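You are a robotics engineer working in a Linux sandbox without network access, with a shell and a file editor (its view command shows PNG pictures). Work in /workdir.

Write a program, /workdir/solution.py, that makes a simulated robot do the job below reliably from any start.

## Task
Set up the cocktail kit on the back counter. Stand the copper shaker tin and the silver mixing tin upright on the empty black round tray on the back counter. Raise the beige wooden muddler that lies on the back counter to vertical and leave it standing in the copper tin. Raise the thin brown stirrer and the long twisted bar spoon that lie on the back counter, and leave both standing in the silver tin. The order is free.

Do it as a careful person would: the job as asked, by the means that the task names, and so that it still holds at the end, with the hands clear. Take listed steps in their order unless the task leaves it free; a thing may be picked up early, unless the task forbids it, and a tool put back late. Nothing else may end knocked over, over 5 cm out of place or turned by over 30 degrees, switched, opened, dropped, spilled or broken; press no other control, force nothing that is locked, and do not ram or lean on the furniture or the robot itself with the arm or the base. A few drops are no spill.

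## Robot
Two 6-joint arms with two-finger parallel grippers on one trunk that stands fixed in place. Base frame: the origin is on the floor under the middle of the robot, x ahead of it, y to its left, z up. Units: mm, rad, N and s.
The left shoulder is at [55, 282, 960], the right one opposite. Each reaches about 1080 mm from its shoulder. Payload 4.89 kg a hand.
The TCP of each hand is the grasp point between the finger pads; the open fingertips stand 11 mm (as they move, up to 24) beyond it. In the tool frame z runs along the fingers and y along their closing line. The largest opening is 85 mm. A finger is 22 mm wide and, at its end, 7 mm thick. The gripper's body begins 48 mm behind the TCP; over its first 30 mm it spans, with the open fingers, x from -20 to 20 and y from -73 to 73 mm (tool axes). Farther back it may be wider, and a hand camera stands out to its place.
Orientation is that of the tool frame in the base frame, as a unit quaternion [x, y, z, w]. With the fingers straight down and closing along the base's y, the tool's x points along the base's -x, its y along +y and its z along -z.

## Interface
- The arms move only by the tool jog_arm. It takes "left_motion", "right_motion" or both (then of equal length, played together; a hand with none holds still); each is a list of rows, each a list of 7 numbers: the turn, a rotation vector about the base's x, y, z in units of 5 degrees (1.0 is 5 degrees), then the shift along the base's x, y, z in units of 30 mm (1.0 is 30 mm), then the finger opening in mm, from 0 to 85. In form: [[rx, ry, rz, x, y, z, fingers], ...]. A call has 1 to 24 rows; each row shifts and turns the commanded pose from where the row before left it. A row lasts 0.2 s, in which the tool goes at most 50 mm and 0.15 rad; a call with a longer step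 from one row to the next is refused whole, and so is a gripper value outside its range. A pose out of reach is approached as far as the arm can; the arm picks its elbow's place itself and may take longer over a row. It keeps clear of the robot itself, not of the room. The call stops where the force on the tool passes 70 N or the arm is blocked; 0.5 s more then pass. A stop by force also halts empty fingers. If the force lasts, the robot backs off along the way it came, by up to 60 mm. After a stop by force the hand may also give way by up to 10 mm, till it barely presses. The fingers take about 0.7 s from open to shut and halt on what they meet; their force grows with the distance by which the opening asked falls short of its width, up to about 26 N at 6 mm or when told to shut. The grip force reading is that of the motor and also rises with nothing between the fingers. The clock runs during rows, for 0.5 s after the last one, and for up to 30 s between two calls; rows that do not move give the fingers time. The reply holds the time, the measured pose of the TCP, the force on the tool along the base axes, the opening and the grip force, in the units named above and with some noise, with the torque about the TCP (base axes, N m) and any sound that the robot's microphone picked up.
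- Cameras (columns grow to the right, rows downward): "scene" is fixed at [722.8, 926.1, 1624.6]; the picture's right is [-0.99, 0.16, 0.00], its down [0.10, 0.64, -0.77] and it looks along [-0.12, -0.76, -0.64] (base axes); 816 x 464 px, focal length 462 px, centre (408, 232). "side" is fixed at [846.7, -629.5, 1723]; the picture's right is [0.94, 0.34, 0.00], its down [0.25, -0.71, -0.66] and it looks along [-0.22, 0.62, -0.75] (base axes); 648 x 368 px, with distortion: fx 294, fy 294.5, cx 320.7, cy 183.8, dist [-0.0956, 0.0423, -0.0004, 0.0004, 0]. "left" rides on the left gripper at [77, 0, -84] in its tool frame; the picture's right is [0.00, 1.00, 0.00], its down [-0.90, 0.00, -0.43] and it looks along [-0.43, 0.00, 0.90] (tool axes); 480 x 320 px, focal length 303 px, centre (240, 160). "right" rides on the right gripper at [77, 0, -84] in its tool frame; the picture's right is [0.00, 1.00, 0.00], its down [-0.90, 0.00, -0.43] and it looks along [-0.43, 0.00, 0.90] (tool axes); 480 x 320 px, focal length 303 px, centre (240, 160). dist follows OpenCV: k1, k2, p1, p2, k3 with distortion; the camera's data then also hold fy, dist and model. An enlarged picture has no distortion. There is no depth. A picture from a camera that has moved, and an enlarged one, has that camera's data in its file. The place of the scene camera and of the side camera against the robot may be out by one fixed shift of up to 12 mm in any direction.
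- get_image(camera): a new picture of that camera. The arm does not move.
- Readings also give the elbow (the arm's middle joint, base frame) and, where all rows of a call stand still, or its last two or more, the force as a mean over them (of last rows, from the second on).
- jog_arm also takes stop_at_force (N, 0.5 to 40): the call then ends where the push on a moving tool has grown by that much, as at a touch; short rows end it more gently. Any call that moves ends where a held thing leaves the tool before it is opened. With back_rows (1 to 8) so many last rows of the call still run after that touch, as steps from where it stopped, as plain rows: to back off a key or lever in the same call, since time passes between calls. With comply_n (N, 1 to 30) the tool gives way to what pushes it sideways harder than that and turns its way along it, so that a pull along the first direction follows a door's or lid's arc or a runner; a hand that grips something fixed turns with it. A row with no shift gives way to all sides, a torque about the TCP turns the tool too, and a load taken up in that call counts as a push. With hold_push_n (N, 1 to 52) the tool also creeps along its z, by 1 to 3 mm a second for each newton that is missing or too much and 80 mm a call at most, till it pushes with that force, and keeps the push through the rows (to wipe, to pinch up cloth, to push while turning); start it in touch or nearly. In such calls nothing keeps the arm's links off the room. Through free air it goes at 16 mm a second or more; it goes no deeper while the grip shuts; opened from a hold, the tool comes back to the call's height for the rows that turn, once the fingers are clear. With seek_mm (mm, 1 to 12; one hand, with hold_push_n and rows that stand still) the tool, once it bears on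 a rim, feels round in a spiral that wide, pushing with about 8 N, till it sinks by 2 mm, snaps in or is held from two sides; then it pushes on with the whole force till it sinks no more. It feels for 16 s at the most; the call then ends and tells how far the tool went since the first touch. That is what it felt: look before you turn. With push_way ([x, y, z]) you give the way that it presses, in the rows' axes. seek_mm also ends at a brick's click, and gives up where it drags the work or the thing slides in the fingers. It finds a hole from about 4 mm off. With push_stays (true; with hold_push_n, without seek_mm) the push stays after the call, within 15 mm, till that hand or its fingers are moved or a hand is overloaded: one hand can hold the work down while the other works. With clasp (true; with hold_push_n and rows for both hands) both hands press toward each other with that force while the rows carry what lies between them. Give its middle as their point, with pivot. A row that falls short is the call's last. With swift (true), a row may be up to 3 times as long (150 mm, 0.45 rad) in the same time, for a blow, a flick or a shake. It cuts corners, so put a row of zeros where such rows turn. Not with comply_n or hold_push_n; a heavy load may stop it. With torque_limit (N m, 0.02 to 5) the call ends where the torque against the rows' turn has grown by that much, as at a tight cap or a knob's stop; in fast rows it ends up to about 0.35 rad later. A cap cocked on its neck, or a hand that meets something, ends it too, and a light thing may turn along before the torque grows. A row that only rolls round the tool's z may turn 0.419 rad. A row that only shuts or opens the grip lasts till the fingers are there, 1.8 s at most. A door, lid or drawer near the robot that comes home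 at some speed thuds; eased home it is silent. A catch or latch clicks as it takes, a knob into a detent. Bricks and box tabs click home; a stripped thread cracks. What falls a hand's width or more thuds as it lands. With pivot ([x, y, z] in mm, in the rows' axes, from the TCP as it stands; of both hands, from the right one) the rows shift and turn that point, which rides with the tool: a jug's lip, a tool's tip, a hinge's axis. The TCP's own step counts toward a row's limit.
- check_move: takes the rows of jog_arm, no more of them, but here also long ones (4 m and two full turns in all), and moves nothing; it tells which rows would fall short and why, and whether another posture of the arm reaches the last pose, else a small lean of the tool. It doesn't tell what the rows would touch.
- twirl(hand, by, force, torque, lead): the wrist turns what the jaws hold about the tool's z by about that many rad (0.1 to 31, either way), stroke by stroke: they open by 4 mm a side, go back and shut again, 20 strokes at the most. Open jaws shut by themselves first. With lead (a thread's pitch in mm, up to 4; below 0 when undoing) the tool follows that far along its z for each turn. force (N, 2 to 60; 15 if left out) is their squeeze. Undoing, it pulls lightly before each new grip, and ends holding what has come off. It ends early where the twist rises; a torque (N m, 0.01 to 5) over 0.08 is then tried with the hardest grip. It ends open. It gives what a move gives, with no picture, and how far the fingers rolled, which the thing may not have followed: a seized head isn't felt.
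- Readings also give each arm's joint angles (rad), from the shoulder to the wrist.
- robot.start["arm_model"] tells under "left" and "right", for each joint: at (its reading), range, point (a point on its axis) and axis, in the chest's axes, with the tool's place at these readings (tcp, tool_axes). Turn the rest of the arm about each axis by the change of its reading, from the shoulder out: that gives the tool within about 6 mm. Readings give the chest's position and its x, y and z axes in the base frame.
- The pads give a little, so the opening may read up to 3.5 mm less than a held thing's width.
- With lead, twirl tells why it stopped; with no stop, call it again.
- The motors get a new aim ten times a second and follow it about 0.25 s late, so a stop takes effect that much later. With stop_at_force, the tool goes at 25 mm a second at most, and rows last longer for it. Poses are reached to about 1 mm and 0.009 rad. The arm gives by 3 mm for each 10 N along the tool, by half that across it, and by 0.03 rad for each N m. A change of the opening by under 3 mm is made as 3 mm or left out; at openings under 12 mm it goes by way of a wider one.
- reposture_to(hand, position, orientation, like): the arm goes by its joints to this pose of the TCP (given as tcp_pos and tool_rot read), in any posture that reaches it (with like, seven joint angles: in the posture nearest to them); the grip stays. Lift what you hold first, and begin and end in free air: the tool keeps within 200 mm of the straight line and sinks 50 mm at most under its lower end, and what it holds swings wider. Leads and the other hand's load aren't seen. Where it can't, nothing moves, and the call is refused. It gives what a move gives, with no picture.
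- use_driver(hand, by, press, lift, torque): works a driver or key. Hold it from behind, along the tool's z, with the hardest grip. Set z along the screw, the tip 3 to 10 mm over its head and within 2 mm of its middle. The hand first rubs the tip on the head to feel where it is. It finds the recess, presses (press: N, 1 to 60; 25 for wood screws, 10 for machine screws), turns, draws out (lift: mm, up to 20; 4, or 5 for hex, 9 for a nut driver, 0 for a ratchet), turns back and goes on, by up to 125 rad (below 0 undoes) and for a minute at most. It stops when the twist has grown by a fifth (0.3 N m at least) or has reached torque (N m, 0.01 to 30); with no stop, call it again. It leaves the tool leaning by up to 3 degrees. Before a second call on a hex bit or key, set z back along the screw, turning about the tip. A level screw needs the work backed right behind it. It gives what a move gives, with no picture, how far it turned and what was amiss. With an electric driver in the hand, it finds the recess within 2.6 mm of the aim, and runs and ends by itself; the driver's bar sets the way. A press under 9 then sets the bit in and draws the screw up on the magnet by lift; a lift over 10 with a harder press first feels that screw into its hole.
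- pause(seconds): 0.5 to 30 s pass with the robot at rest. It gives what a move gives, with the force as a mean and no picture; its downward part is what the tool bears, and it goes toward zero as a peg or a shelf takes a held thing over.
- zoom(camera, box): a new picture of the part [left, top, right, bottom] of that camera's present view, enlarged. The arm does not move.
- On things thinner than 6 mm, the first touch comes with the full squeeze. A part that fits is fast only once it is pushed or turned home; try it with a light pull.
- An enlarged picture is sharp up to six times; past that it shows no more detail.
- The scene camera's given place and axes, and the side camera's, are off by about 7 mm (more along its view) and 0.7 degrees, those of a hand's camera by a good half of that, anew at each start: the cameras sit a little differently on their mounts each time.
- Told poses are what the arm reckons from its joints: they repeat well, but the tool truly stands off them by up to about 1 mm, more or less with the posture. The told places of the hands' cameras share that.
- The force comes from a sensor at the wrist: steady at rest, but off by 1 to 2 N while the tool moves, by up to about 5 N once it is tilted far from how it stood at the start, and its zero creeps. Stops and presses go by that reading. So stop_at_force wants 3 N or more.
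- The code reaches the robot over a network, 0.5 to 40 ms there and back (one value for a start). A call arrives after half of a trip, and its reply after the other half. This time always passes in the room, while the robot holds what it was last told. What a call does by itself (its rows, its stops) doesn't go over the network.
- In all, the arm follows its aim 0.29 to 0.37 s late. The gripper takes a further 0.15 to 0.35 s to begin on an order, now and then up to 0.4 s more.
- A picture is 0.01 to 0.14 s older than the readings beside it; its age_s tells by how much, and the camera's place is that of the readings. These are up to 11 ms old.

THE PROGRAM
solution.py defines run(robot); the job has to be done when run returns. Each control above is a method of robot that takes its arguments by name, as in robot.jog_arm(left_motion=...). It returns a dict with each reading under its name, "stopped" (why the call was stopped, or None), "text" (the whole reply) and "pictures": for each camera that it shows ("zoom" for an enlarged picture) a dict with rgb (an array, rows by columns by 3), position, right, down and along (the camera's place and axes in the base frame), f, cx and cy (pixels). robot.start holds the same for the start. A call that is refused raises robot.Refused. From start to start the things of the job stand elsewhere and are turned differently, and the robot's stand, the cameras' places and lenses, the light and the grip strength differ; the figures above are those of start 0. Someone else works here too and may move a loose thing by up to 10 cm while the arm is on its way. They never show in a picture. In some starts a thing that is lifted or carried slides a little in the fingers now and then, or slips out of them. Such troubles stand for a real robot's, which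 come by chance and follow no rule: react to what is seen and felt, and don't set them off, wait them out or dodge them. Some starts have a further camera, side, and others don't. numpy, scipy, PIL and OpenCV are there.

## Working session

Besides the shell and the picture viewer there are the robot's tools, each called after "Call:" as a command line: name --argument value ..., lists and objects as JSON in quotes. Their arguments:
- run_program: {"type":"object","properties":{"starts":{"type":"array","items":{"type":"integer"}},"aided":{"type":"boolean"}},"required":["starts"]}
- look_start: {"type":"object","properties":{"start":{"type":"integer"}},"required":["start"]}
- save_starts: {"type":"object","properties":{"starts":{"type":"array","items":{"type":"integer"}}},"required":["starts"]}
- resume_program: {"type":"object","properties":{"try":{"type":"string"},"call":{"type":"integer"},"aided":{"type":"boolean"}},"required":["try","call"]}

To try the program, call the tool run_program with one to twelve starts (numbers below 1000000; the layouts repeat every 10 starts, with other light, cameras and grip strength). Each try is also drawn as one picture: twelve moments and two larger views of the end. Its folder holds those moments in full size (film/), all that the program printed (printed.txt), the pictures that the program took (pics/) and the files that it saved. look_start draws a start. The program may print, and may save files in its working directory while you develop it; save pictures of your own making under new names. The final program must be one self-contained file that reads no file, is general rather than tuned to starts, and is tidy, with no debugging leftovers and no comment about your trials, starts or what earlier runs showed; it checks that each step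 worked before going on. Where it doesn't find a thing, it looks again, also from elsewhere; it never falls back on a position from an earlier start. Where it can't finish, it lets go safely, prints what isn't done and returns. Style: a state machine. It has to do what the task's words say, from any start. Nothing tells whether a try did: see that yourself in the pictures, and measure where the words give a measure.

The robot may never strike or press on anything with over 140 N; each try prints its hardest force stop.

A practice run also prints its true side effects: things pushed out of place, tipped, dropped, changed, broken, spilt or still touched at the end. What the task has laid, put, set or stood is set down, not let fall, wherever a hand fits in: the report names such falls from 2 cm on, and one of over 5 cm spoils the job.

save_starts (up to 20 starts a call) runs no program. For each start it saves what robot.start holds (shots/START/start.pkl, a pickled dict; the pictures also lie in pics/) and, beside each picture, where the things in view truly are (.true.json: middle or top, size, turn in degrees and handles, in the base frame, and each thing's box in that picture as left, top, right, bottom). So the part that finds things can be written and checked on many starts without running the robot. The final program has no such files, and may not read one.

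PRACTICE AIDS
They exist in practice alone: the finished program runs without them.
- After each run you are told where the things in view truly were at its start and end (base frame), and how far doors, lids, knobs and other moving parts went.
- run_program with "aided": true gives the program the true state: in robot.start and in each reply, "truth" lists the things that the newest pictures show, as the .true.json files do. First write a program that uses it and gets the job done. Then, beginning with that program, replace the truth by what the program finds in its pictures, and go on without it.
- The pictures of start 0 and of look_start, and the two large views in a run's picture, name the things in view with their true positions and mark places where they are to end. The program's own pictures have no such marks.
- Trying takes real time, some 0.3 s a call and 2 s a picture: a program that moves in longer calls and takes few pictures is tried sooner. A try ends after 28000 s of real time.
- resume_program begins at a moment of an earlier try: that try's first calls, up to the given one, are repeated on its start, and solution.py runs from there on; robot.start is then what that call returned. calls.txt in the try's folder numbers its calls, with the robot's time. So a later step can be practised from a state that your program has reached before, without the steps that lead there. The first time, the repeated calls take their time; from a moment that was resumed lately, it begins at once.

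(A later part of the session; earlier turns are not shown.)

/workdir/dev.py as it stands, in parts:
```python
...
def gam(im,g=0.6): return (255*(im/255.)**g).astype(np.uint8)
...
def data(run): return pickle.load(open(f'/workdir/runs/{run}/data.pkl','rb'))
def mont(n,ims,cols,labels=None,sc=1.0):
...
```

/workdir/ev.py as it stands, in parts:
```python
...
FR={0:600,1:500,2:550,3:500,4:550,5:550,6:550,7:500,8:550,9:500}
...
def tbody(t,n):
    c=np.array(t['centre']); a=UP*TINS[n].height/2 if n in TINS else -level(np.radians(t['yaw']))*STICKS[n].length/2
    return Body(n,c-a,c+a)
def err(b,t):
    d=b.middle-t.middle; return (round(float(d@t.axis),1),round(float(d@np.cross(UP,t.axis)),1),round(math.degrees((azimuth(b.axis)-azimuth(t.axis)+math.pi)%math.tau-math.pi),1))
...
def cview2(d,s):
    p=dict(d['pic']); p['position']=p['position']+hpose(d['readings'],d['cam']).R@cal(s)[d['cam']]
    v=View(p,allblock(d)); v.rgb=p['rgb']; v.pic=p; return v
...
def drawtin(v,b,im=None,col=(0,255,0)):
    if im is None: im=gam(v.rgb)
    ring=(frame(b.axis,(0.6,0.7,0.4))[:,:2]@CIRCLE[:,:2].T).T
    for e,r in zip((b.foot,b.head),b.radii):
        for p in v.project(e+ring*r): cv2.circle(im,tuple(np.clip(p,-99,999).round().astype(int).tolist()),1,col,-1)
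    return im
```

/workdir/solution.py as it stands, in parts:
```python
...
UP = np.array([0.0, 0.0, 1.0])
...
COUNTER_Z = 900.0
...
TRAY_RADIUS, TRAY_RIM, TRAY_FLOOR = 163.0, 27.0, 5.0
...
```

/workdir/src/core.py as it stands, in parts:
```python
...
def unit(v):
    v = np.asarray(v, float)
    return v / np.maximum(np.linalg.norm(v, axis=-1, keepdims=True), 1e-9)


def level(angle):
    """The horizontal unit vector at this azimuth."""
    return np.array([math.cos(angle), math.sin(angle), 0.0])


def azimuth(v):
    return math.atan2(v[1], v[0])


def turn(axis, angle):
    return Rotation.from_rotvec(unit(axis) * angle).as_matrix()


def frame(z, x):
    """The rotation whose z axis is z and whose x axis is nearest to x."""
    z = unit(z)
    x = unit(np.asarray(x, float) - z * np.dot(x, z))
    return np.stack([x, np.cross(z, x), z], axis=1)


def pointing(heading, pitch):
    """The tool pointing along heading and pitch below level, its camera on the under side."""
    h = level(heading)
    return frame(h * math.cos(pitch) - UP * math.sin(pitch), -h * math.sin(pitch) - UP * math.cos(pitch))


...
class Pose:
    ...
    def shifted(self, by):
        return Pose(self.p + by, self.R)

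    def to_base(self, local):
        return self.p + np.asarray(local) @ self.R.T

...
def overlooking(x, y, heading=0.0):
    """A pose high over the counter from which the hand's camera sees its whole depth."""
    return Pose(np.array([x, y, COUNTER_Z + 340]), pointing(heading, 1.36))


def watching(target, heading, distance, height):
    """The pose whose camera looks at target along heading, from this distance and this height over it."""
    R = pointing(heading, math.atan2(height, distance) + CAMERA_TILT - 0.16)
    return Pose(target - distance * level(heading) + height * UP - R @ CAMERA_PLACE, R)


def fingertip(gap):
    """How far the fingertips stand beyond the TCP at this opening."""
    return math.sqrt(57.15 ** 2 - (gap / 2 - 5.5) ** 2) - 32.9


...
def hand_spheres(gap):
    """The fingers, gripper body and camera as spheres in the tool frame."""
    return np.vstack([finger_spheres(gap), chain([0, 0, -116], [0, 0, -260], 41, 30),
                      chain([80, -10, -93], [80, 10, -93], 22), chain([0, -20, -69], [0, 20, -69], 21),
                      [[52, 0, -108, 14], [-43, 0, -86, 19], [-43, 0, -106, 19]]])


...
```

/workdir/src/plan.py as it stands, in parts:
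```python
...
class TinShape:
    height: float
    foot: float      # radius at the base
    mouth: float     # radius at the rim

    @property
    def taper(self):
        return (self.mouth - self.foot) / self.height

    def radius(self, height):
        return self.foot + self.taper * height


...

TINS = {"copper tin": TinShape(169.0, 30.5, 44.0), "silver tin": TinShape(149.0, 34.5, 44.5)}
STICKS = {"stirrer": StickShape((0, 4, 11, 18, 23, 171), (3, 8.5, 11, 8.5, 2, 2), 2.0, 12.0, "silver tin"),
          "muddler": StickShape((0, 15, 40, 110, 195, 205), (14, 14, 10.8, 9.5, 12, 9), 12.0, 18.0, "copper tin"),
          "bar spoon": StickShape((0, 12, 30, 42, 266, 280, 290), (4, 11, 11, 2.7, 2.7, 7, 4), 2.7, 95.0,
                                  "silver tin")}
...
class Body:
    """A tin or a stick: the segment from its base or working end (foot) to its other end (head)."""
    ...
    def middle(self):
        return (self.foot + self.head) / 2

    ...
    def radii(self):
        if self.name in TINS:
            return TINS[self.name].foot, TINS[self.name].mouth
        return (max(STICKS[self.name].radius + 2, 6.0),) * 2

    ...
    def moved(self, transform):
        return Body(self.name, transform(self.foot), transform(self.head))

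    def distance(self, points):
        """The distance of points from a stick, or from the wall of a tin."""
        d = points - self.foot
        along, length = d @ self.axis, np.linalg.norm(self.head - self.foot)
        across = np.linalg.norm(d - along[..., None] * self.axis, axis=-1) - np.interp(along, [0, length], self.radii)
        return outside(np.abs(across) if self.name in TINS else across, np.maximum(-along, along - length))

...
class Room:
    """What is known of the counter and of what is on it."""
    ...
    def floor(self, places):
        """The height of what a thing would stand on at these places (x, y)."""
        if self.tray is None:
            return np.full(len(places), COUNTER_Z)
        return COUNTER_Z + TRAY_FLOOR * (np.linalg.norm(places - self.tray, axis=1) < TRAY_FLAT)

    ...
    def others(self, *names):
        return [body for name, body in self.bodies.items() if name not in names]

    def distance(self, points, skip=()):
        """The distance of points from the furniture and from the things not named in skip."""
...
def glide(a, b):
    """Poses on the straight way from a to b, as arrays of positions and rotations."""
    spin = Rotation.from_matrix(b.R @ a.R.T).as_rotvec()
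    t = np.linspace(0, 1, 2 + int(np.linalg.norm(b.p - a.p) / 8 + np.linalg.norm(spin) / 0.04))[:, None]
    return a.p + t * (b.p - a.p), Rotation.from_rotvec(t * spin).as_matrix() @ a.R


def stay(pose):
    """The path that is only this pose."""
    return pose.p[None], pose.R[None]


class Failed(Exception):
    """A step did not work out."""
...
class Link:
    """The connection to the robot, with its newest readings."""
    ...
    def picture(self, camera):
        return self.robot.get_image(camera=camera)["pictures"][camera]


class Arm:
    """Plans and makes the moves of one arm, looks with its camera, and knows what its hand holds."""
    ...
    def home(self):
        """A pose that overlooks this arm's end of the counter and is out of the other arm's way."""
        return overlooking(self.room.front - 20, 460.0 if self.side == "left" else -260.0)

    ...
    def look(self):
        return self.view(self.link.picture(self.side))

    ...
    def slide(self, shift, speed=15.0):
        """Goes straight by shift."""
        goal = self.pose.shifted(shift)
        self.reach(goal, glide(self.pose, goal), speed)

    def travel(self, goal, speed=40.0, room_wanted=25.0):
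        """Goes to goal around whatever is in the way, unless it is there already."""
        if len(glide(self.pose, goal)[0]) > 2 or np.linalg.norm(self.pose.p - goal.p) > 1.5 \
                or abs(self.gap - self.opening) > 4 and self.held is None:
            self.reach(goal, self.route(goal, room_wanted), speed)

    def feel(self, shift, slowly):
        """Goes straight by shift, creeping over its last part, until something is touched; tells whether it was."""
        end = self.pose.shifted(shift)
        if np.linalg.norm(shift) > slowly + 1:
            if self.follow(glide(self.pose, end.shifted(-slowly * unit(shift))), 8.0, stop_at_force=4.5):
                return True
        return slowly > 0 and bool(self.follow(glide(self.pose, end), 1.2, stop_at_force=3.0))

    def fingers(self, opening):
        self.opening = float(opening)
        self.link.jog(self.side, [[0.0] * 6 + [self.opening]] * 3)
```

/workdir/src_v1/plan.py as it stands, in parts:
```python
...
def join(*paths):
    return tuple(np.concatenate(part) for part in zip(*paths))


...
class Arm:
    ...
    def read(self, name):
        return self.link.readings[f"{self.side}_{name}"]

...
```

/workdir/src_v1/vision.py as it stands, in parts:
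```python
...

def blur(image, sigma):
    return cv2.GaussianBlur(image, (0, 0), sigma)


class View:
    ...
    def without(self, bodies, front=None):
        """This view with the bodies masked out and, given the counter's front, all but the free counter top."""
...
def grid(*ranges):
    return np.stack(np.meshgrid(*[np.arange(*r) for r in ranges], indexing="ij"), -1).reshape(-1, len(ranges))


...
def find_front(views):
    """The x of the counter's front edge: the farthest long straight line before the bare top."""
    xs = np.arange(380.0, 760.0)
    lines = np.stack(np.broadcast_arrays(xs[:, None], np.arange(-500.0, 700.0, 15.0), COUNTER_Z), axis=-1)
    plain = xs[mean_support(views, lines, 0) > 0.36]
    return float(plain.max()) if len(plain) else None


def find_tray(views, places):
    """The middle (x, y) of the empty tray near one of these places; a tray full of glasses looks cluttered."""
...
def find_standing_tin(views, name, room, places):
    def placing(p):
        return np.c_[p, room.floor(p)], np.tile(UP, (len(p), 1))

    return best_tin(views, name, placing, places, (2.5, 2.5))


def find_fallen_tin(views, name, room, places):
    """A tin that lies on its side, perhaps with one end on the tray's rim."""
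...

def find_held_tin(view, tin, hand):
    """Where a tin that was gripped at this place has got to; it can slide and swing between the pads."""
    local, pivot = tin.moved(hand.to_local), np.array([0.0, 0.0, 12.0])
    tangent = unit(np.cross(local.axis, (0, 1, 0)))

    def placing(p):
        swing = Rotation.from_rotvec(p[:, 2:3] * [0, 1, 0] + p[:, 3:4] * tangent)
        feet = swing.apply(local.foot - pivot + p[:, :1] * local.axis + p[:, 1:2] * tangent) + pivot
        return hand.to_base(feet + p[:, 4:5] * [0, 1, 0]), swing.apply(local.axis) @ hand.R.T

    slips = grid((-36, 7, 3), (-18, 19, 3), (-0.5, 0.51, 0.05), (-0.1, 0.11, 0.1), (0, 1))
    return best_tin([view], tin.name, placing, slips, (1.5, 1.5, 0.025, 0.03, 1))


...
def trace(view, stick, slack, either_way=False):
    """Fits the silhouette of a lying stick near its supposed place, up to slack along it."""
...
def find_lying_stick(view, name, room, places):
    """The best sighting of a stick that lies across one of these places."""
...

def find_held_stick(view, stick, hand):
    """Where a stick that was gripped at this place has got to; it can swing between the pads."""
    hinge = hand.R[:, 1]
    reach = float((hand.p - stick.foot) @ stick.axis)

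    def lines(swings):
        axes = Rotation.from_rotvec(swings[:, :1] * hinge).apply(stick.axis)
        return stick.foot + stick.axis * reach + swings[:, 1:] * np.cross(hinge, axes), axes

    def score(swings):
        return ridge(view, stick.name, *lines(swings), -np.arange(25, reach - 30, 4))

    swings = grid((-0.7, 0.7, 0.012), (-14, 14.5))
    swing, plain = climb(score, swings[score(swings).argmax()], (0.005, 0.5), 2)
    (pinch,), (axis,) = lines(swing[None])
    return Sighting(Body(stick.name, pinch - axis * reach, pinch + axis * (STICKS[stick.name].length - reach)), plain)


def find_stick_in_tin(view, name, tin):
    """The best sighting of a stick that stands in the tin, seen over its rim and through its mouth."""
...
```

```bash
cd /workdir; cat > src/job.py <<'E'


# ---------------------------------------------------------------- errands

def carrying(held, axis, tool_way):
    """The tool's rotation that lays the held body along axis, with the fingers pointing most nearly along tool_way."""
    return frame(axis, tool_way) @ frame(held.axis, (-0.01, 0, 1)).T


def tray_spot(room, name):
    """Where a tin belongs on the tray."""
    return np.r_[room.tray + TINS[name].spot, COUNTER_Z + TRAY_FLOOR]


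class Errand:
    """Taking one thing somewhere with one arm, while the other arm keeps to its post."""

    last_look = 40.0    # how far from the grip the thing is looked at for the last time

    def __init__(self, arm, name):
        self.arm, self.name, self.room = arm, name, arm.room
        self.body = self.room.bodies[name]
        self.post = self.choose_post()
        self.grip, self.way_out = self.choose_grip()
        self.goal = None

    def choose_post(self):
        return self.arm.other.home

    def free(self, pose, way, held=None, skip=()):
        """The least free room on the straight way from pose."""
        return self.arm.clearance(glide(pose.shifted(way), pose), self.opening, held, (self.name, *skip),
                                  self.post).min()

    def approach(self):
        """Brings the hand close to the grip, and makes sure by two looks that the thing is there."""
        arm = self.arm
        arm.other.travel(self.post)
        for _ in range(3):
            hover = self.grip.shifted(90 * self.way_out)
            arm.opening = OPEN if arm.clearance(stay(hover), OPEN)[0] > 10 else self.opening
            arm.travel(hover)
            self.body = self.room.bodies[self.name] = self.find(arm.look())
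            self.grip, self.way_out = self.choose_grip()
            if np.linalg.norm(self.grip.p + 90 * self.way_out - hover.p) < 15:
                break
        arm.opening = self.opening
        arm.travel(self.grip.shifted(self.last_look * self.way_out), 25, room_wanted=8)
        if self.has_moved(self.find(arm.look())):
            raise Failed(f"the {self.name} has been moved")

    def take(self, least, most, held):
        if not least < self.arm.gap < most:
            raise Failed(f"the fingers did not get hold of the {self.name}")
        self.arm.held = held
        del self.room.bodies[self.name]

    def let_go(self):
        arm = self.arm
        self.body = self.room.bodies[self.name] = arm.held.moved(arm.pose.to_base)
        arm.held = None
        arm.fingers(self.opening)

    def withdraw(self, distance=90.0):
        """Backs the hand off the thing, as far as there is room."""
        arm = self.arm
        path = glide(arm.pose, arm.pose.shifted(distance * self.way_out))
        free = arm.clearance(path, arm.opening, skip=(self.name, "counter", "tray"))
        last = np.argmax(np.r_[free < min(free[0], 5) - 2, True]) - 1
        arm.slide(path[0][last] - arm.pose.p)

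    def abandon(self):
        """Puts down whatever is still held, as near as can be, and gets the hand clear."""
        arm = self.arm
        if arm.held is not None and arm.gap > EMPTY_GAP:
            self.put_down()
        arm.held = None
        if EMPTY_GAP < arm.gap < self.opening - 4:
            arm.fingers(self.opening)
        self.withdraw()


class PlaceTin(Errand):
    """Stands a tin on the tray. It is pinched by its wall at the rim, whether it stands or lies."""

    opening, last_look, carry_height = 36.0, 52.0, 62.0

    def choose_grip(self):
        tin, shape = self.body, TINS[self.name]
        natural = level(0.3 if self.arm.side == "right" else -0.3)

        def options():
            for out in CIRCLE[:-1:2] @ frame(tin.axis, natural + 0.01 * UP).T:
                wall = unit(-tin.axis - shape.taper * out)
                for ahead in (np.cross(tin.axis, out), np.cross(out, tin.axis)):
                    for pitch in np.radians([75, 65, 55, 45]):
                        R = frame(wall * math.sin(pitch) + ahead * math.cos(pitch), wall)
                        grip = Pose(tin.head + out * (shape.mouth - 1.5) + wall * 16 - R[:, 2] * 6, R)
                        yield (12 * (1 - ahead @ (natural if tin.standing else -UP)) + 10 * abs(pitch - 1.2)
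                               + 0.5 * out[1], (grip, -wall))

        def clearance(option):
            grip, way_out = option
            held = tin.moved(grip.to_local)
            goal = self.standing_at(tray_spot(self.room, self.name), natural, held)
            return min(self.free(grip, 90 * way_out, skip=("counter",)), self.free(goal, 60 * UP),
                       4 * self.free(grip, 0 * UP))

        return choose(options(), clearance, 8, 35, f"to grip the {self.name}")

    @staticmethod
    def standing_at(spot, ahead, held):
        R = carrying(held, UP, ahead)
        return Pose(spot - R @ held.foot, R)

    def choose_goal(self, spots):
        """The hand's pose that stands the held tin on one of the spots, the earlier the better."""
        held, ahead = self.arm.held, azimuth(self.arm.pose.R[:, 2]) if self.body.standing else 0.0
        options = [(0.5 * rank + 10 * abs(swing), self.standing_at(spot, level(ahead + swing), held))
                   for rank, spot in enumerate(spots) for swing in np.arange(-5, 6) * 0.25]
        self.goal = choose(options, lambda goal: self.free(goal, 70 * UP, held, ("counter", "tray")), 4, 25,
                           f"to stand the {self.name}")

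    def find(self, view):
        tin = find_tin([view.without(self.room.others(self.name))], self.name, self.room, self.body.middle, 130)
        if tin is None:
            raise Failed(f"the {self.name} is not where it was")
        return tin

    def has_moved(self, tin):
        return np.linalg.norm(tin.head - self.body.head) > 7

    def grasp(self):
        arm = self.arm
        if arm.feel(self.grip.p - arm.pose.p, slowly=0):
            raise Failed(f"the fingers met something before they were around the wall of the {self.name}")
        arm.fingers(0)
        self.take(2.5, 16, self.body.moved(arm.pose.to_local))

    def look_at_held(self):
        """Measures where the tin hangs now; gives the view and how far the tin has slid since it was gripped."""
        arm, view, gripped = self.arm, self.arm.look(), self.body.moved(self.grip.to_local)
        sighting = find_held_tin(view, gripped.moved(arm.pose.to_base), arm.pose)
        if sighting.score > TIN_SEEN:
            arm.held = sighting.body.moved(arm.pose.to_local)
        return view, float((gripped.head - arm.held.head) @ gripped.axis)

    def carry(self):
        arm = self.arm
        arm.slide(self.carry_height * UP, 12)
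        self.way_out = UP
        if self.look_at_held()[1] > 10:
            raise Failed(f"the {self.name} has slid in the fingers")
        for _ in range(3):
            self.choose_goal([tray_spot(self.room, self.name)])
            arm.travel(self.goal.shifted((self.carry_height - TRAY_FLOOR) * UP), 25, room_wanted=15)
            view, _ = self.look_at_held()
            tin, before = arm.held.moved(arm.pose.to_base), self.room.tray
            tray = find_tray([view.without([tin, *self.room.others()])], self.room.places(6, before, 130))
            if tray is None or np.linalg.norm(tray - before) < 15:
                return self.choose_goal([tray_spot(self.room, self.name)])
            self.room.tray = tray
        raise Failed("the tray does not stay where it is")

    def set_down(self):
        arm = self.arm
        arm.travel(self.goal.shifted((arm.pose.p[2] - self.goal.p[2]) * UP), 15, room_wanted=8)
        for _ in range(3):
            touched = arm.feel(self.goal.p - 12 * UP - arm.pose.p, slowly=24)
            if touched and arm.pose.p[2] - self.goal.p[2] < 5:
                return self.let_go()
            self.look_at_held()
            tin = arm.held.moved(arm.pose.to_base)
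            height = tin.foot[2] - self.room.floor(tin.foot[None, :2])[0]
            if touched and height < 5:
                return self.let_go()
            self.goal = arm.pose.shifted(-height * UP)
        raise Failed(f"the {self.name} finds no footing")

    def put_down(self):
        here = self.arm.held.moved(self.arm.pose.to_base).middle
        places = self.room.places(20, here, 250)
        from_tray = np.linalg.norm(places - self.room.tray, axis=1)
        places = places[(places[:, 0] > self.room.front + 45) & ((from_tray < 85) | (from_tray > TRAY_RADIUS + 45))]
        places = places[np.argsort(np.linalg.norm(places - here[:2], axis=1))[:60]]
        self.choose_goal(np.c_[places, self.room.floor(places)])
        self.arm.travel(self.goal.shifted(35 * UP), 20, room_wanted=8)
        self.set_down()

    def check(self):
        self.withdraw()
        self.body = self.room.bodies[self.name] = self.find(self.arm.look())
        if not on_tray(self.room, self.name):
            raise Failed(f"the {self.name} does not stand on the tray")


class LayAside(Errand):
    """Lays a stick or a fallen tin on a free part of the counter, where it can then be gripped properly."""

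    @property
    def girth(self):
        return 2 * TINS[self.name].radius(45) if self.name in TINS else 2 * STICKS[self.name].radius

    @property
    def opening(self):
        return min(self.girth + (22 if self.girth < 10 else 26), OPEN)

    def holds(self):
        """The ways to grip the thing from above: drawback, distance from its foot, the camera's side, pitch."""
        length = np.linalg.norm(self.body.head - self.body.foot)
        stations = np.arange(45, 46 if self.name in TINS else length - 10, 15)
        return [(0.05 * abs(station - 0.45 * length) + 0.2 * (90 - pitch), station, way, pitch)
                for station in stations for way in (0, math.pi) for pitch in (90, 80, 65)]

    def choose_grip(self):
        def options():
            for drawback, station, way, pitch in self.holds():
                point = self.body.foot + station * self.body.axis
                point[2] += 11 * math.cos(math.radians(pitch)) - (self.girth / 2 if self.name in STICKS else 18)
                for yaw in (0, 0.12, -0.12):
                    R = pointing(azimuth(self.body.axis) + way + yaw, math.radians(pitch))
                    yield drawback + 25 * abs(yaw), Pose(point - R[:, 2] * fingertip(self.opening), R)

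        def clearance(grip):
            return self.free(grip, 90 * UP, skip=("counter", "tray"))

        return choose(options(), clearance, 5, 15, f"to grip the {self.name}"), UP

    def find(self, view):
        if self.name in TINS:
            body = find_tin([view.without(self.room.others(self.name))], self.name, self.room, self.body.middle, 130)
        else:
            sighting = trace(view.without(self.room.others(self.name)), self.body, 30)
            body = sighting.body if sighting.score > STICK_SEEN_CLOSE else None
        if body is None or body.standing:
            raise Failed(f"the {self.name} is not where it was")
        return body

    def has_moved(self, body):
        along = (body.foot - self.body.foot) @ self.body.axis
        across = np.cross(self.body.axis, UP) @ (body.foot - self.body.foot
                                                 + body.axis * ((self.grip.p - body.foot) @ body.axis))
        return abs(along) > 15 or abs(across) > 6

    def grasp(self):
        arm = self.arm
        touched = arm.feel(self.grip.p - 3 * UP - arm.pose.p, slowly=10)
        if arm.pose.p[2] - self.grip.p[2] > 7:
            raise Failed(f"the fingers met something before they were around the {self.name}")
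        if self.girth < 10:
            for opening in (18, 14, 10, 6):
                arm.fingers(opening)
        elif touched:
            arm.slide((fingertip(self.girth) - fingertip(self.opening)) * UP)
        arm.fingers(0)
        lying = self.body.moved(arm.pose.to_local)
        axis, reach = unit(lying.axis * [1, 0, 1]), -lying.foot @ lying.axis
        foot = (lying.foot + reach * lying.axis) * [1, 0, 1] - reach * axis
        self.take(max(0.6 * self.girth, EMPTY_GAP), self.girth + 8,
                  Body(self.name, foot, foot + axis * np.linalg.norm(lying.head - lying.foot)))

    def choose_goal(self, places, headings):
        """The hand's pose that lays the held thing on one of the places, the earlier the better."""
        held, options = self.arm.held, []
        slope = TINS[self.name].taper if self.name in TINS else 0.0
        for rank, place in enumerate(places):
            for heading in headings:
                R = carrying(held, level(heading) + slope * UP, -UP)
                foot = np.r_[place, COUNTER_Z + (held.radii[0] if slope else self.girth / 2)]
                options.append((0.5 * rank, Pose(foot - (R @ (held.middle - held.foot)) * [1, 1, 0] - R @ held.foot, R)))
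        self.goal = choose(options, lambda goal: self.free(goal, 50 * UP, held, ("counter",)), 10, 50,
                           f"to lay the {self.name} down")
        self.arm.travel(self.goal.shifted(45 * UP), 25, room_wanted=15)

    def free_places(self):
        """Places along the middle of the counter that the left arm reaches well, the nearest first."""
        places = grid((self.room.front + 110, self.room.front + 171, 30), (self.room.tray[1] + 280, 600, 30))
        return places[np.argsort(np.linalg.norm(places - self.arm.pose.p[:2], axis=1))]

    def carry(self):
        self.arm.slide(50 * UP, 10)
        self.choose_goal(self.free_places(), (math.pi, 2.5, -2.5) if self.name in TINS else (1.7, -1.7))

    def set_down(self):
        if not self.arm.feel(self.goal.p - 8 * UP - self.arm.pose.p, slowly=18):
            raise Failed(f"the counter was not felt under the {self.name}")
        self.way_out = UP
        self.let_go()

    def put_down(self):
        LayAside.choose_goal(self, self.free_places(), (1.7, -1.7, 1.3, -1.3))
        LayAside.set_down(self)

    def check(self):
        self.withdraw()
        self.room.bodies[self.name] = self.find(self.arm.look())


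class StandStick(LayAside):
    """Raises a stick by its upper end and stands it in its tin, while the other hand's camera watches."""

    over_rim = 55.0    # how high over the rim the stick's foot is brought

    @property
    def tin(self):
        return self.room.bodies[STICKS[self.name].tin]

    def choose_post(self):
        watcher = self.arm.other
        options = [(17 * abs(heading - 1.4) + 0.08 * (230 - height) + 0.03 * (distance - 280),
                    watching(self.tin.head + 50 * UP, heading, distance, height))
                   for heading in (1.57, 1.4, 1.22, 1.05) for height in (230, 200, 170, 140) for distance in (280, 320)]
        return choose(options, lambda post: watcher.clearance(stay(post), OPEN, beside=self.arm.home)[0], 10, 25,
                      "to watch the tin")

    def holds(self):
        shape = STICKS[self.name]
        return [(0.4 * (90 - pitch), shape.length - shape.overhang, 0, pitch) for pitch in (90, 80)]

    def find_tin_again(self):
        """Looks at the tin from the post; gives the view."""
        name, view = self.tin.name, self.arm.other.look()
        held = [] if self.arm.held is None else [self.arm.held.moved(self.arm.pose.to_base)]
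        tin = find_tin([view.without(held)], name, self.room, self.tin.middle, 130)
        if tin is None or not tin.standing:
            raise Failed(f"the {name} does not stand where it did")
        self.room.bodies[name] = tin
        return view

    def reserve(self, goal):
        """How far under goal the hand can go, shut or open, before it comes near the rim; up to 15 mm."""
        drops = np.arange(-40.0, 16.0)
        hand = np.vstack([hand_spheres(self.girth), hand_spheres(self.opening)])
        free = (self.tin.distance(goal.to_base(hand[:, :3]) - drops[:, None, None] * UP) - hand[:, 3]).min(1)
        return drops[np.argmax(np.r_[free < 3, True]) - 1] if free[0] >= 3 else drops[0]

    def choose_entry(self):
        """The hand's pose at which the held stick reaches the floor of the tin; a thin one leans away a little."""
        held, tin, thin = self.arm.held, self.tin, STICKS[self.name].thin
        inside = [body for body in self.room.others(tin.name) if body.name in STICKS and body.standing]
        options = []
        for heading, lean, aside in grid((-1.25, 0.3, 0.15), (0, 0.21 if thin else 0.01, 0.1), (-13, 14, 13)):
            R = carrying(held, UP + lean * level(heading), level(heading))
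            foot = tin.foot + TIN_FLOOR * UP + turn(UP, heading) @ [-70 * lean, aside, 0]
            crowding = sum(max(20 - body.distance(np.linspace(foot, foot + 160 * UP, 17)).min(), 0) for body in inside)
            options.append((10 * abs(heading + 0.5) + 20 * abs(lean - 0.1 * thin) + 0.3 * abs(aside) + crowding,
                            Pose(foot - R @ held.foot, R)))

        def clearance(goal):
            return min(self.free(goal, self.rise * UP, skip=(tin.name, "tray")), 30 + 1.2 * min(self.reserve(goal), 0))

        self.goal = choose(options, clearance, 4, 30, f"to put the {self.name} into the {tin.name}")

    @property
    def rise(self):
        return TINS[self.tin.name].height + self.over_rim

    def carry(self):
        arm = self.arm
        arm.slide(40 * UP, 10)
        self.choose_entry()
        foot = np.r_[self.room.front + 140, self.room.tray[1] + TRAY_RADIUS + 130, self.tin.foot[2] + self.rise]
        arm.travel(Pose(foot - self.goal.R @ arm.held.foot, self.goal.R), 30)
        for _ in range(4):
            arm.travel(self.goal.shifted(self.rise * UP), 30)
            view = self.find_tin_again()
            sighting = find_held_stick(view, arm.held.moved(arm.pose.to_base), arm.pose)
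            if sighting.score > STICK_SEEN_HELD:
                arm.held = sighting.body.moved(arm.pose.to_local)
            self.choose_entry()
            if np.linalg.norm((arm.pose.to_base(arm.held.foot) - self.goal.to_base(arm.held.foot))[:2]) < 10:
                return
        raise Failed(f"the {self.name} does not line up with the {self.tin.name}")

    def set_down(self):
        arm = self.arm
        arm.travel(self.goal.shifted(self.rise * UP), 20)
        end, sideways = self.goal.p - self.reserve(self.goal) * UP, self.goal.R[:, 1]
        for aside in (6, -6, None):
            touched = arm.feel((end[2] - arm.pose.p[2]) * UP, slowly=min(end[2] - self.goal.p[2], 0) * -1 + 30)
            height = arm.pose.p[2] - self.goal.p[2]
            if not touched or height < 12 or aside is None:
                break
            arm.slide(15 * UP)
            arm.slide(((self.goal.p - arm.pose.p) @ sideways + aside) * sideways)
        if height > STICKS[self.name].overhang + 12:
            arm.slide((self.rise - height) * UP)
            raise Failed(f"the {self.name} does not go down into the {self.tin.name}")
        self.way_out = unit(-self.goal.R[:, 2] * [1, 1, 0] + max(-self.goal.R[2, 2], 0.15) * UP)
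        self.let_go()

    def check(self):
        self.withdraw(130)
        sighting = find_stick_in_tin(self.find_tin_again(), self.name, self.tin)
        if sighting.score < STICK_SEEN_STANDING:
            raise Failed(f"the {self.name} is not seen in the {self.tin.name}")
        self.room.bodies[self.name] = sighting.body


# ---------------------------------------------------------------- the job

def on_tray(room, name):
    tin = room.bodies.get(name)
    return (tin is not None and room.tray is not None and tin.standing
            and np.linalg.norm(tin.foot[:2] - room.tray) < TRAY_FLAT - TINS[name].foot - 5)


class State(Enum):
    ORIENT = auto()
    SURVEY = auto()
    CHOOSE = auto()
    APPROACH = auto()
    GRASP = auto()
    CARRY = auto()
    SET_DOWN = auto()
    CHECK = auto()
    RECOVER = auto()
    FINISH = auto()


class Job:
    """The state machine. Each state is a method that gives the next state; one that fails leads to RECOVER."""

    TRIES = 8

    def __init__(self, robot):
        self.link, self.room = Link(robot), Room()
        self.left, self.right = Arm("left", self.link, self.room), Arm("right", self.link, self.room)
        self.left.other, self.right.other = self.right, self.left
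        self.errand = None
        self.tries = Counter()
        self.set_down_well = set()    # things whose last grip ended with setting them down where they belong
        self.surveyed = False         # nothing has been touched since the last survey

    def run(self):
        state = State.ORIENT
        while state is not None:
            try:
                state = getattr(self, state.name.lower())()
            except Failed as failure:
                print(f"{state.name}: {failure}")
                state = State.RECOVER if self.errand else State.FINISH

    def lookouts(self):
        """Views over the counter, one after the other: four that cover it, then more from other sides."""
        front = self.room.front
        poses = [(self.left, self.left.home), (self.right, self.right.home),
                 (self.left, overlooking(front - 20, 170)), (self.right, overlooking(front - 20, -20)),
                 (self.right, overlooking(front + 70, -300, 0.7)), (self.left, overlooking(front + 70, 60, -0.7)),
                 (self.left, overlooking(front + 70, 330)), (self.left, overlooking(front + 30, 640, 0.3))]
        for arm, pose in poses:
            try:
                arm.opening = arm.other.opening = OPEN
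                arm.other.travel(arm.other.home)
                arm.travel(pose)
            except Failed as failure:
                print(f"SURVEY: {failure}")
            yield arm.look()

    def orient(self):
        views = [arm.view(self.link.robot.start["pictures"][arm.side]) for arm in (self.left, self.right)]
        more = self.lookouts()
        while (front := find_front(views)) is None:
            views = [next(more, None)]
            if views[0] is None:
                raise Failed("the counter is not found")
        self.room.front = front
        return State.SURVEY

    def survey(self):
        views = []
        for view in self.lookouts():
            views.append(view)
            if len(views) >= 4 and len(views) % 2 == 0:
                self.locate(views)
                if len(self.room.bodies) == len(TINS) + len(STICKS):
                    break
        self.surveyed = True
        return State.CHOOSE

    def locate(self, views):
        """Finds the tray and the things anew."""
        room = self.room
        tray = find_tray([view.without(room.others(*STICKS)) for view in views], room.places(6))
        room.tray, room.bodies = room.tray if tray is None else tray, {}
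        if room.tray is None:
            return
        for name in TINS:
            if (tin := find_tin([view.without(room.others()) for view in views], name, room)) is not None:
                room.bodies[name] = tin
        for name in ("muddler", "bar spoon", "stirrer"):
            stick = find_stick_on_counter(views, name, room)
            if stick is None and self.tries[name] and on_tray(room, STICKS[name].tin):
                sighting = max((find_stick_in_tin(view, name, room.bodies[STICKS[name].tin]) for view in views),
                               key=lambda sighting: sighting.score)
                stick = sighting.body if sighting.score > STICK_SEEN_STANDING else None
            if stick is not None:
                room.bodies[name] = stick

    def is_done(self, name):
        if name in TINS:
            return on_tray(self.room, name) and name in self.set_down_well
        return name in self.room.bodies and self.room.bodies[name].standing and on_tray(self.room, STICKS[name].tin)

    def choose(self):
        for name in (*TINS, *STICKS):
            if self.is_done(name) or name not in self.room.bodies or self.tries[name] >= self.TRIES:
                continue
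            if name in TINS:
                ways = [(PlaceTin, self.right), (PlaceTin, self.left)]
            elif self.is_done(STICKS[name].tin):
                ways = [(StandStick, self.left)]
            else:
                continue
            if not self.room.bodies[name].standing:
                ways += [(LayAside, self.left), (LayAside, self.right)]
            for kind, arm in ways:
                try:
                    self.errand = kind(arm, name)
                except Failed:
                    continue
                self.tries[name] += 1
                self.surveyed = False
                return State.APPROACH
        return State.FINISH if self.surveyed else State.SURVEY

    def approach(self):
        self.errand.approach()
        return State.GRASP

    def grasp(self):
        self.set_down_well.discard(self.errand.name)
        self.errand.grasp()
        return State.CARRY

    def carry(self):
        self.errand.carry()
        return State.SET_DOWN

    def set_down(self):
        self.errand.set_down()
        self.set_down_well.add(self.errand.name)
        return State.CHECK

    def check(self):
        self.errand.check()
        self.errand = None
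        return State.CHOOSE

    def recover(self):
        errand, self.errand = self.errand, None
        errand.abandon()
        return State.SURVEY

    def finish(self):
        for arm in (self.left, self.right):
            try:
                if arm.held is not None:
                    arm.feel(-400 * UP, slowly=0)
                    arm.held = None
                    arm.fingers(min(arm.gap + 25, OPEN))
                arm.travel(arm.home.shifted([-60, 0, 0]))
            except Failed as failure:
                print(f"FINISH: {failure}")
        undone = [name for name in (*TINS, *STICKS) if not self.is_done(name)]
        print(f"Not done: {', '.join(undone)}." if undone else "The cocktail kit is set up.")


def run(robot):
    Job(robot).run()
E
python3 - <<'E'
p=open('/workdir/src/plan.py').read()
p=p.replace('''    mouth: float     # radius at the rim
''','''    mouth: float     # radius at the rim
    spot: tuple      # where it is to stand, from the middle of the tray
''').replace('''TINS = {"copper tin": TinShape(169.0, 30.5, 44.0), "silver tin": TinShape(149.0, 34.5, 44.5)}''',
'''TINS = {"copper tin": TinShape(169.0, 30.5, 44.0, (-44.0, -52.0)),
        "silver tin": TinShape(149.0, 34.5, 44.5, (44.0, 52.0))}''')
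open('/workdir/src/plan.py','w').write(p)
v=open('/workdir/src/vision.py').read()
v=v.replace('''def find_held_tin(view, tin, hand):''','''def find_tin(views, name, room, near=None, within=0.0):
    """The tin, standing or fallen, on the counter or near a point; None if it isn't seen."""
    sighting = find_standing_tin(views, name, room, room.places(6, near, within))
    if sighting.score < TIN_SEEN:
        sighting = find_fallen_tin(views, name, room, room.places(12, near, within))
    return sighting.body if sighting.score > TIN_SEEN else None


def find_held_tin(view, tin, hand):''')
v=v.replace('''def find_held_stick(view, stick, hand):''','''def find_stick_on_counter(views, name, room):
    """The stick where it is seen best, apart from the things found before; None if it isn't seen."""
    front = room.front if STICKS[name].thin else None
    sightings = [find_lying_stick(view.without(room.others(name), front), name, room, room.places(2.5, view.eye, 520))
                 for view in views]
    best = max(sightings, key=lambda sighting: sighting.score * sighting.seen ** 2)
    return best.body if best.score > STICK_SEEN and best.seen > 0.55 else None


def find_held_stick(view, stick, hand):''')
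v=v.replace('''def blur(image, sigma):''','''# The scores from which a thing counts as seen.
TIN_SEEN, STICK_SEEN, STICK_SEEN_CLOSE, STICK_SEEN_HELD, STICK_SEEN_STANDING = 0.3, 0.42, 0.3, 0.3, 0.4


def blur(image, sigma):''')
open('/workdir/src/vision.py','w').write(v)
E
cat > t5.py <<'E'
from ev import *
# hover / near / fallen tins on old data
for s in range(1,11):
    D=data(f'006_start{s}'); K=D[0]['known']; F=FR[s%10]; room=Room(F,np.array(K['medium round tray']['centre'][:2]))
    for n in list(TINS)+list(STICKS): room.bodies[n]=tbody(K[n],n)
    out=[]
    for i,d in enumerate(D):
        n=d['cur']
        if d['tag'] in('hover','near') and d['cam']!='scene':
            v=cview2(d,s); t=tbody(K[n],n)
            if n in TINS:
                r=find_standing_tin([v.without(room.others(n))],n,room,room.places(6,t.middle,130))
                out.append(f"{n[:3]} {d['tag'][0]} {r.score:.2f} {(r.body.foot-t.foot)[:2].round() if r.body else ''}")
            else:
                r=trace(v.without(room.others(n)),t,30)
                out.append(f"{n[:3]} {d['tag'][0]} {r.score:.2f}/{r.seen:.1f} {err(r.body,t)}")
        if d['tag']=='placed': room.bodies.pop(n,None)
    print(s,' | '.join(out))
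E
python3 t5.py
```

```text
1 cop h 0.54 [ 1. -1.] | cop n 0.52 [ 1. -0.] | sil h 0.57 [ 1. -0.] | sil n 0.54 [ 1. -0.] | sti h 0.51/0.6 (-3.0, 1.7, 0.5) | sti n 0.49/0.5 (-0.0, 1.3, 0.5) | mud h 0.70/0.5 (1.0, 0.1, 0.2) | mud n 0.70/0.5 (1.0, -0.3, 0.2)
2 cop h 0.55 [ 1. -1.] | cop n 0.52 [ 1. -1.] | sil h 0.58 [ 1. -1.] | sil n 0.55 [ 0. -1.] | sti h 0.47/0.6 (-2.0, 0.1, 0.4) | sti n 0.46/0.5 (-0.0, 0.3, 0.1)
3 cop h 0.51 [-0.  1.] | cop n 0.51 [-1.  1.] | sil h 0.60 [-1.  1.] | sil n 0.54 [-2.  1.] | sti h 0.73/0.6 (-0.0, -0.2, 0.0) | sti n 0.73/0.6 (-0.0, -0.0, -0.0) | mud h 0.72/0.5 (-1.0, 1.1, 0.3) | mud n 0.70/0.5 (-1.0, 0.5, 0.3) | bar h 0.60/0.6 (-3.0, 0.1, -0.4) | bar n 0.58/0.4 (-2.0, 0.0, -0.3)
4 cop h 0.57 [0. 0.] | cop n 0.55 [ 0. -0.] | sil h 0.60 [-0. -0.] | sil n 0.57 [-0. -0.] | sti h 0.44/0.6 (-2.0, 0.5, 0.3) | sti n 0.00/0.2 (-60.1, -0.4, -1.6) | mud h 0.72/0.5 (2.0, -0.4, 0.2) | mud n 0.68/0.5 (1.0, -0.6, 0.2) | bar h 0.61/0.6 (-0.0, 0.7, -0.5) | bar n 0.63/0.4 (2.0, 1.1, -0.8)
5 cop h 0.55 [-0. -1.] | cop n 0.55 [ 0. -1.] | sil h 0.61 [-0. -1.] | sil n 0.60 [-0. -1.] | sti h 0.56/0.6 (-3.0, -0.6, -0.1) | sti n 0.58/0.6 (-0.0, -0.7, -0.3) | mud h 0.66/0.6 (1.0, -0.2, 0.6) | mud n 0.66/0.5 (1.0, -0.1, 0.5) | bar h 0.63/0.6 (-4.0, -0.5, 0.3) | bar n 0.69/0.4 (-9.0, -0.9, 0.8)
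6 cop h 0.54 [0. 0.] | cop n 0.54 [-0.  0.] | sil h 0.61 [-0.  1.] | sil n 0.55 [-1.  1.] | sti h 0.76/0.6 (1.0, -0.9, -0.7) | sti n 0.73/0.6 (1.0, -1.2, -0.7)
7 cop h 0.52 [-0. -1.] | cop n 0.49 [ 47. -27.] | sil h 0.58 [-0. -1.] | sil n 0.57 [-1. -1.] | sti h 0.70/0.6 (-2.0, 0.3, 0.3) | sti n 0.68/0.5 (-0.0, 0.7, 0.2)
8 cop h 0.58 [1. 1.] | cop n 0.57 [1. 1.] | sil h 0.59 [-0.  0.] | sil n 0.56 [-0.  0.] | sti h 0.65/0.6 (-1.0, -2.2, 0.3) | sti n 0.62/0.6 (-0.0, -2.5, 0.4)
9 cop h 0.54 [ 0. -2.] | cop n 0.51 [ 1. -2.] | cop h 0.00  | cop n 0.00  | sil h 0.63 [-1. -1.] | sil n 0.61 [-0. -1.] | sti h 0.65/0.7 (-3.0, 1.8, -0.2) | sti n 0.66/0.6 (-0.0, 1.4, -0.1)
10 cop h 0.57 [2. 0.] | cop n 0.32 [  6. -70.] | sil h 0.59 [2. 0.] | sil n 0.59 [1. 0.] | sti h 0.44/0.6 (-5.0, 0.5, 0.1) | sti n 0.46/0.6 (0.0, 0.5, 0.0) | mud h 0.66/0.5 (-3.0, 0.1, -0.1) | mud n 0.63/0.5 (-2.0, 0.4, -0.2) | bar h 0.75/0.6 (-5.0, -0.9, 0.1) | bar n 0.68/0.4 (-6.0, -0.3, 0.2)
```

```bash
cd /workdir; cat > t6.py <<'E'
from ev import *
s=9; D=data(f'006_start{s}'); K=D[0]['known']; F=FR[s%10]; room=Room(F,np.array(K['medium round tray']['centre'][:2]))
print([(i,d['tag'],d['cam']) for i,d in enumerate(D)])
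ims=[];lab=[]
for i,d in enumerate(D):
    if d['cam']=='right' and i>=8 and len(ims)<12:
        v=cview2(d,s); t0=time.time()
        a=find_standing_tin([v],'copper tin',room,room.places(6))
        r=find_fallen_tin([v],'copper tin',room,room.places(12,np.array([626,-216]),250))
        tr=find_tray([v],room.places(6))
        print(i,d['tag'],round(a.score,2),round(r.score,2),r.body and (r.body.middle.round(),round(math.degrees(azimuth(r.body.axis))),r.body.axis[2].round(2)),tr,d['known']['medium round tray']['centre'],'%.1f'%(time.time()-t0))
        ims.append(drawtin(v,r.body) if r.body else gam(v.rgb)); lab.append(f"{i} {d['tag']} {r.score:.2f}")
mont('a',ims,4,lab)
for s in range(1,11):
    D=data(f'006_start{s}'); K=D[0]['known']; F=FR[s%10]; room=Room(F,np.array(K['medium round tray']['centre'][:2])); out=[]
    for d in D:
        if d['tag'] in('carried','placed','final') and d['cam']=='right':
            v=cview2(d,s); tr=find_tray([v],room.places(6)); out.append(f"{d['tag'][0]} {None if tr is None else (tr-room.tray).round()}")
    print(s,*out)
E
python3 t6.py
```

```text
[(0, 'survey', 'left'), (1, 'survey', 'right'), (2, 'survey', 'left'), (3, 'survey', 'right'), (4, 'hover', 'right'), (5, 'hover', 'scene'), (6, 'near', 'right'), (7, 'lifted', 'right'), (8, 'carried', 'right'), (9, 'failed', 'right'), (10, 'failed', 'scene'), (11, 'hover', 'right'), (12, 'hover', 'scene'), (13, 'near', 'right'), (14, 'lifted', 'right'), (15, 'carried', 'right'), (16, 'placed', 'right'), (17, 'hover', 'right'), (18, 'hover', 'scene'), (19, 'near', 'right'), (20, 'lifted', 'right'), (21, 'carried', 'right'), (22, 'placed', 'right'), (23, 'hover', 'left'), (24, 'hover', 'scene'), (25, 'near', 'left'), (26, 'failed', 'left'), (27, 'failed', 'scene')]
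8 carried 0.0 0.45 (array([ 691., -253.,  928.]), -54, np.float64(0.04)) [ 674.5 -344.5] [665.0, -270.0, 913.0] 1.5
9 failed 0.0 0.58 (array([ 624., -219.,  957.]), -78, np.float64(-0.09)) None [682.0, -337.0, 913.0] 1.4
11 hover 0.0 0.48 (array([ 501., -211.,  969.]), 9, np.float64(0.42)) None [682.0, -337.0, 913.0] 1.5
13 near 0.0 0.53 (array([ 499., -213.,  965.]), 8, np.float64(0.48)) None [682.0, -337.0, 913.0] 1.5
14 lifted 0.0 0.53 (array([ 496., -216.,  967.]), 8, np.float64(0.52)) None [682.0, -337.0, 913.0] 1.5
15 carried 0.0 0.49 (array([ 512., -278.,  952.]), 5, np.float64(0.46)) [ 676.75 -339.25] [682.0, -337.0, 913.0] 1.5
16 placed 0.0 0.52 (array([ 631., -225.,  948.]), -76, np.float64(-0.14)) None [682.0, -337.0, 913.0] 1.4
17 hover 0.0 0.0 None [ 678.25 -331.75] [682.0, -337.0, 913.0] 1.4
19 near 0.0 0.0 None None [682.0, -337.0, 913.0] 1.4
20 lifted 0.0 0.0 None None [682.0, -337.0, 913.0] 1.4
21 carried 0.0 0.46 (array([ 626., -226.,  942.]), -72, np.float64(-0.07)) None [682.0, -337.0, 913.0] 1.5
22 placed 0.38 0.57 (array([ 621., -218.,  961.]), -75, np.float64(-0.14)) None [682.0, -337.0, 913.0] 1.4
1 c None p [-4.  1.] c None p [-2. -0.]
2 c None p [ 0. -2.] c None p None
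3 c None p [-4.  2.] c None p None f None
4 c None p [-3.  1.] c None p [-2. -0.] f None
5 c None p [-7.  2.] c None p None f None
6 c None p [-2.  6.] c None p None
7 c [-8. -6.] p [-6.  0.] c None p None
8 c None p [-1.  1.] c None p None
9 c [ 10. -74.] c [ 12. -69.] p None c None p None
10 c [-0. -0.] p [-0. -1.] c None p [-0. -2.] f [ 1. -2.]
```

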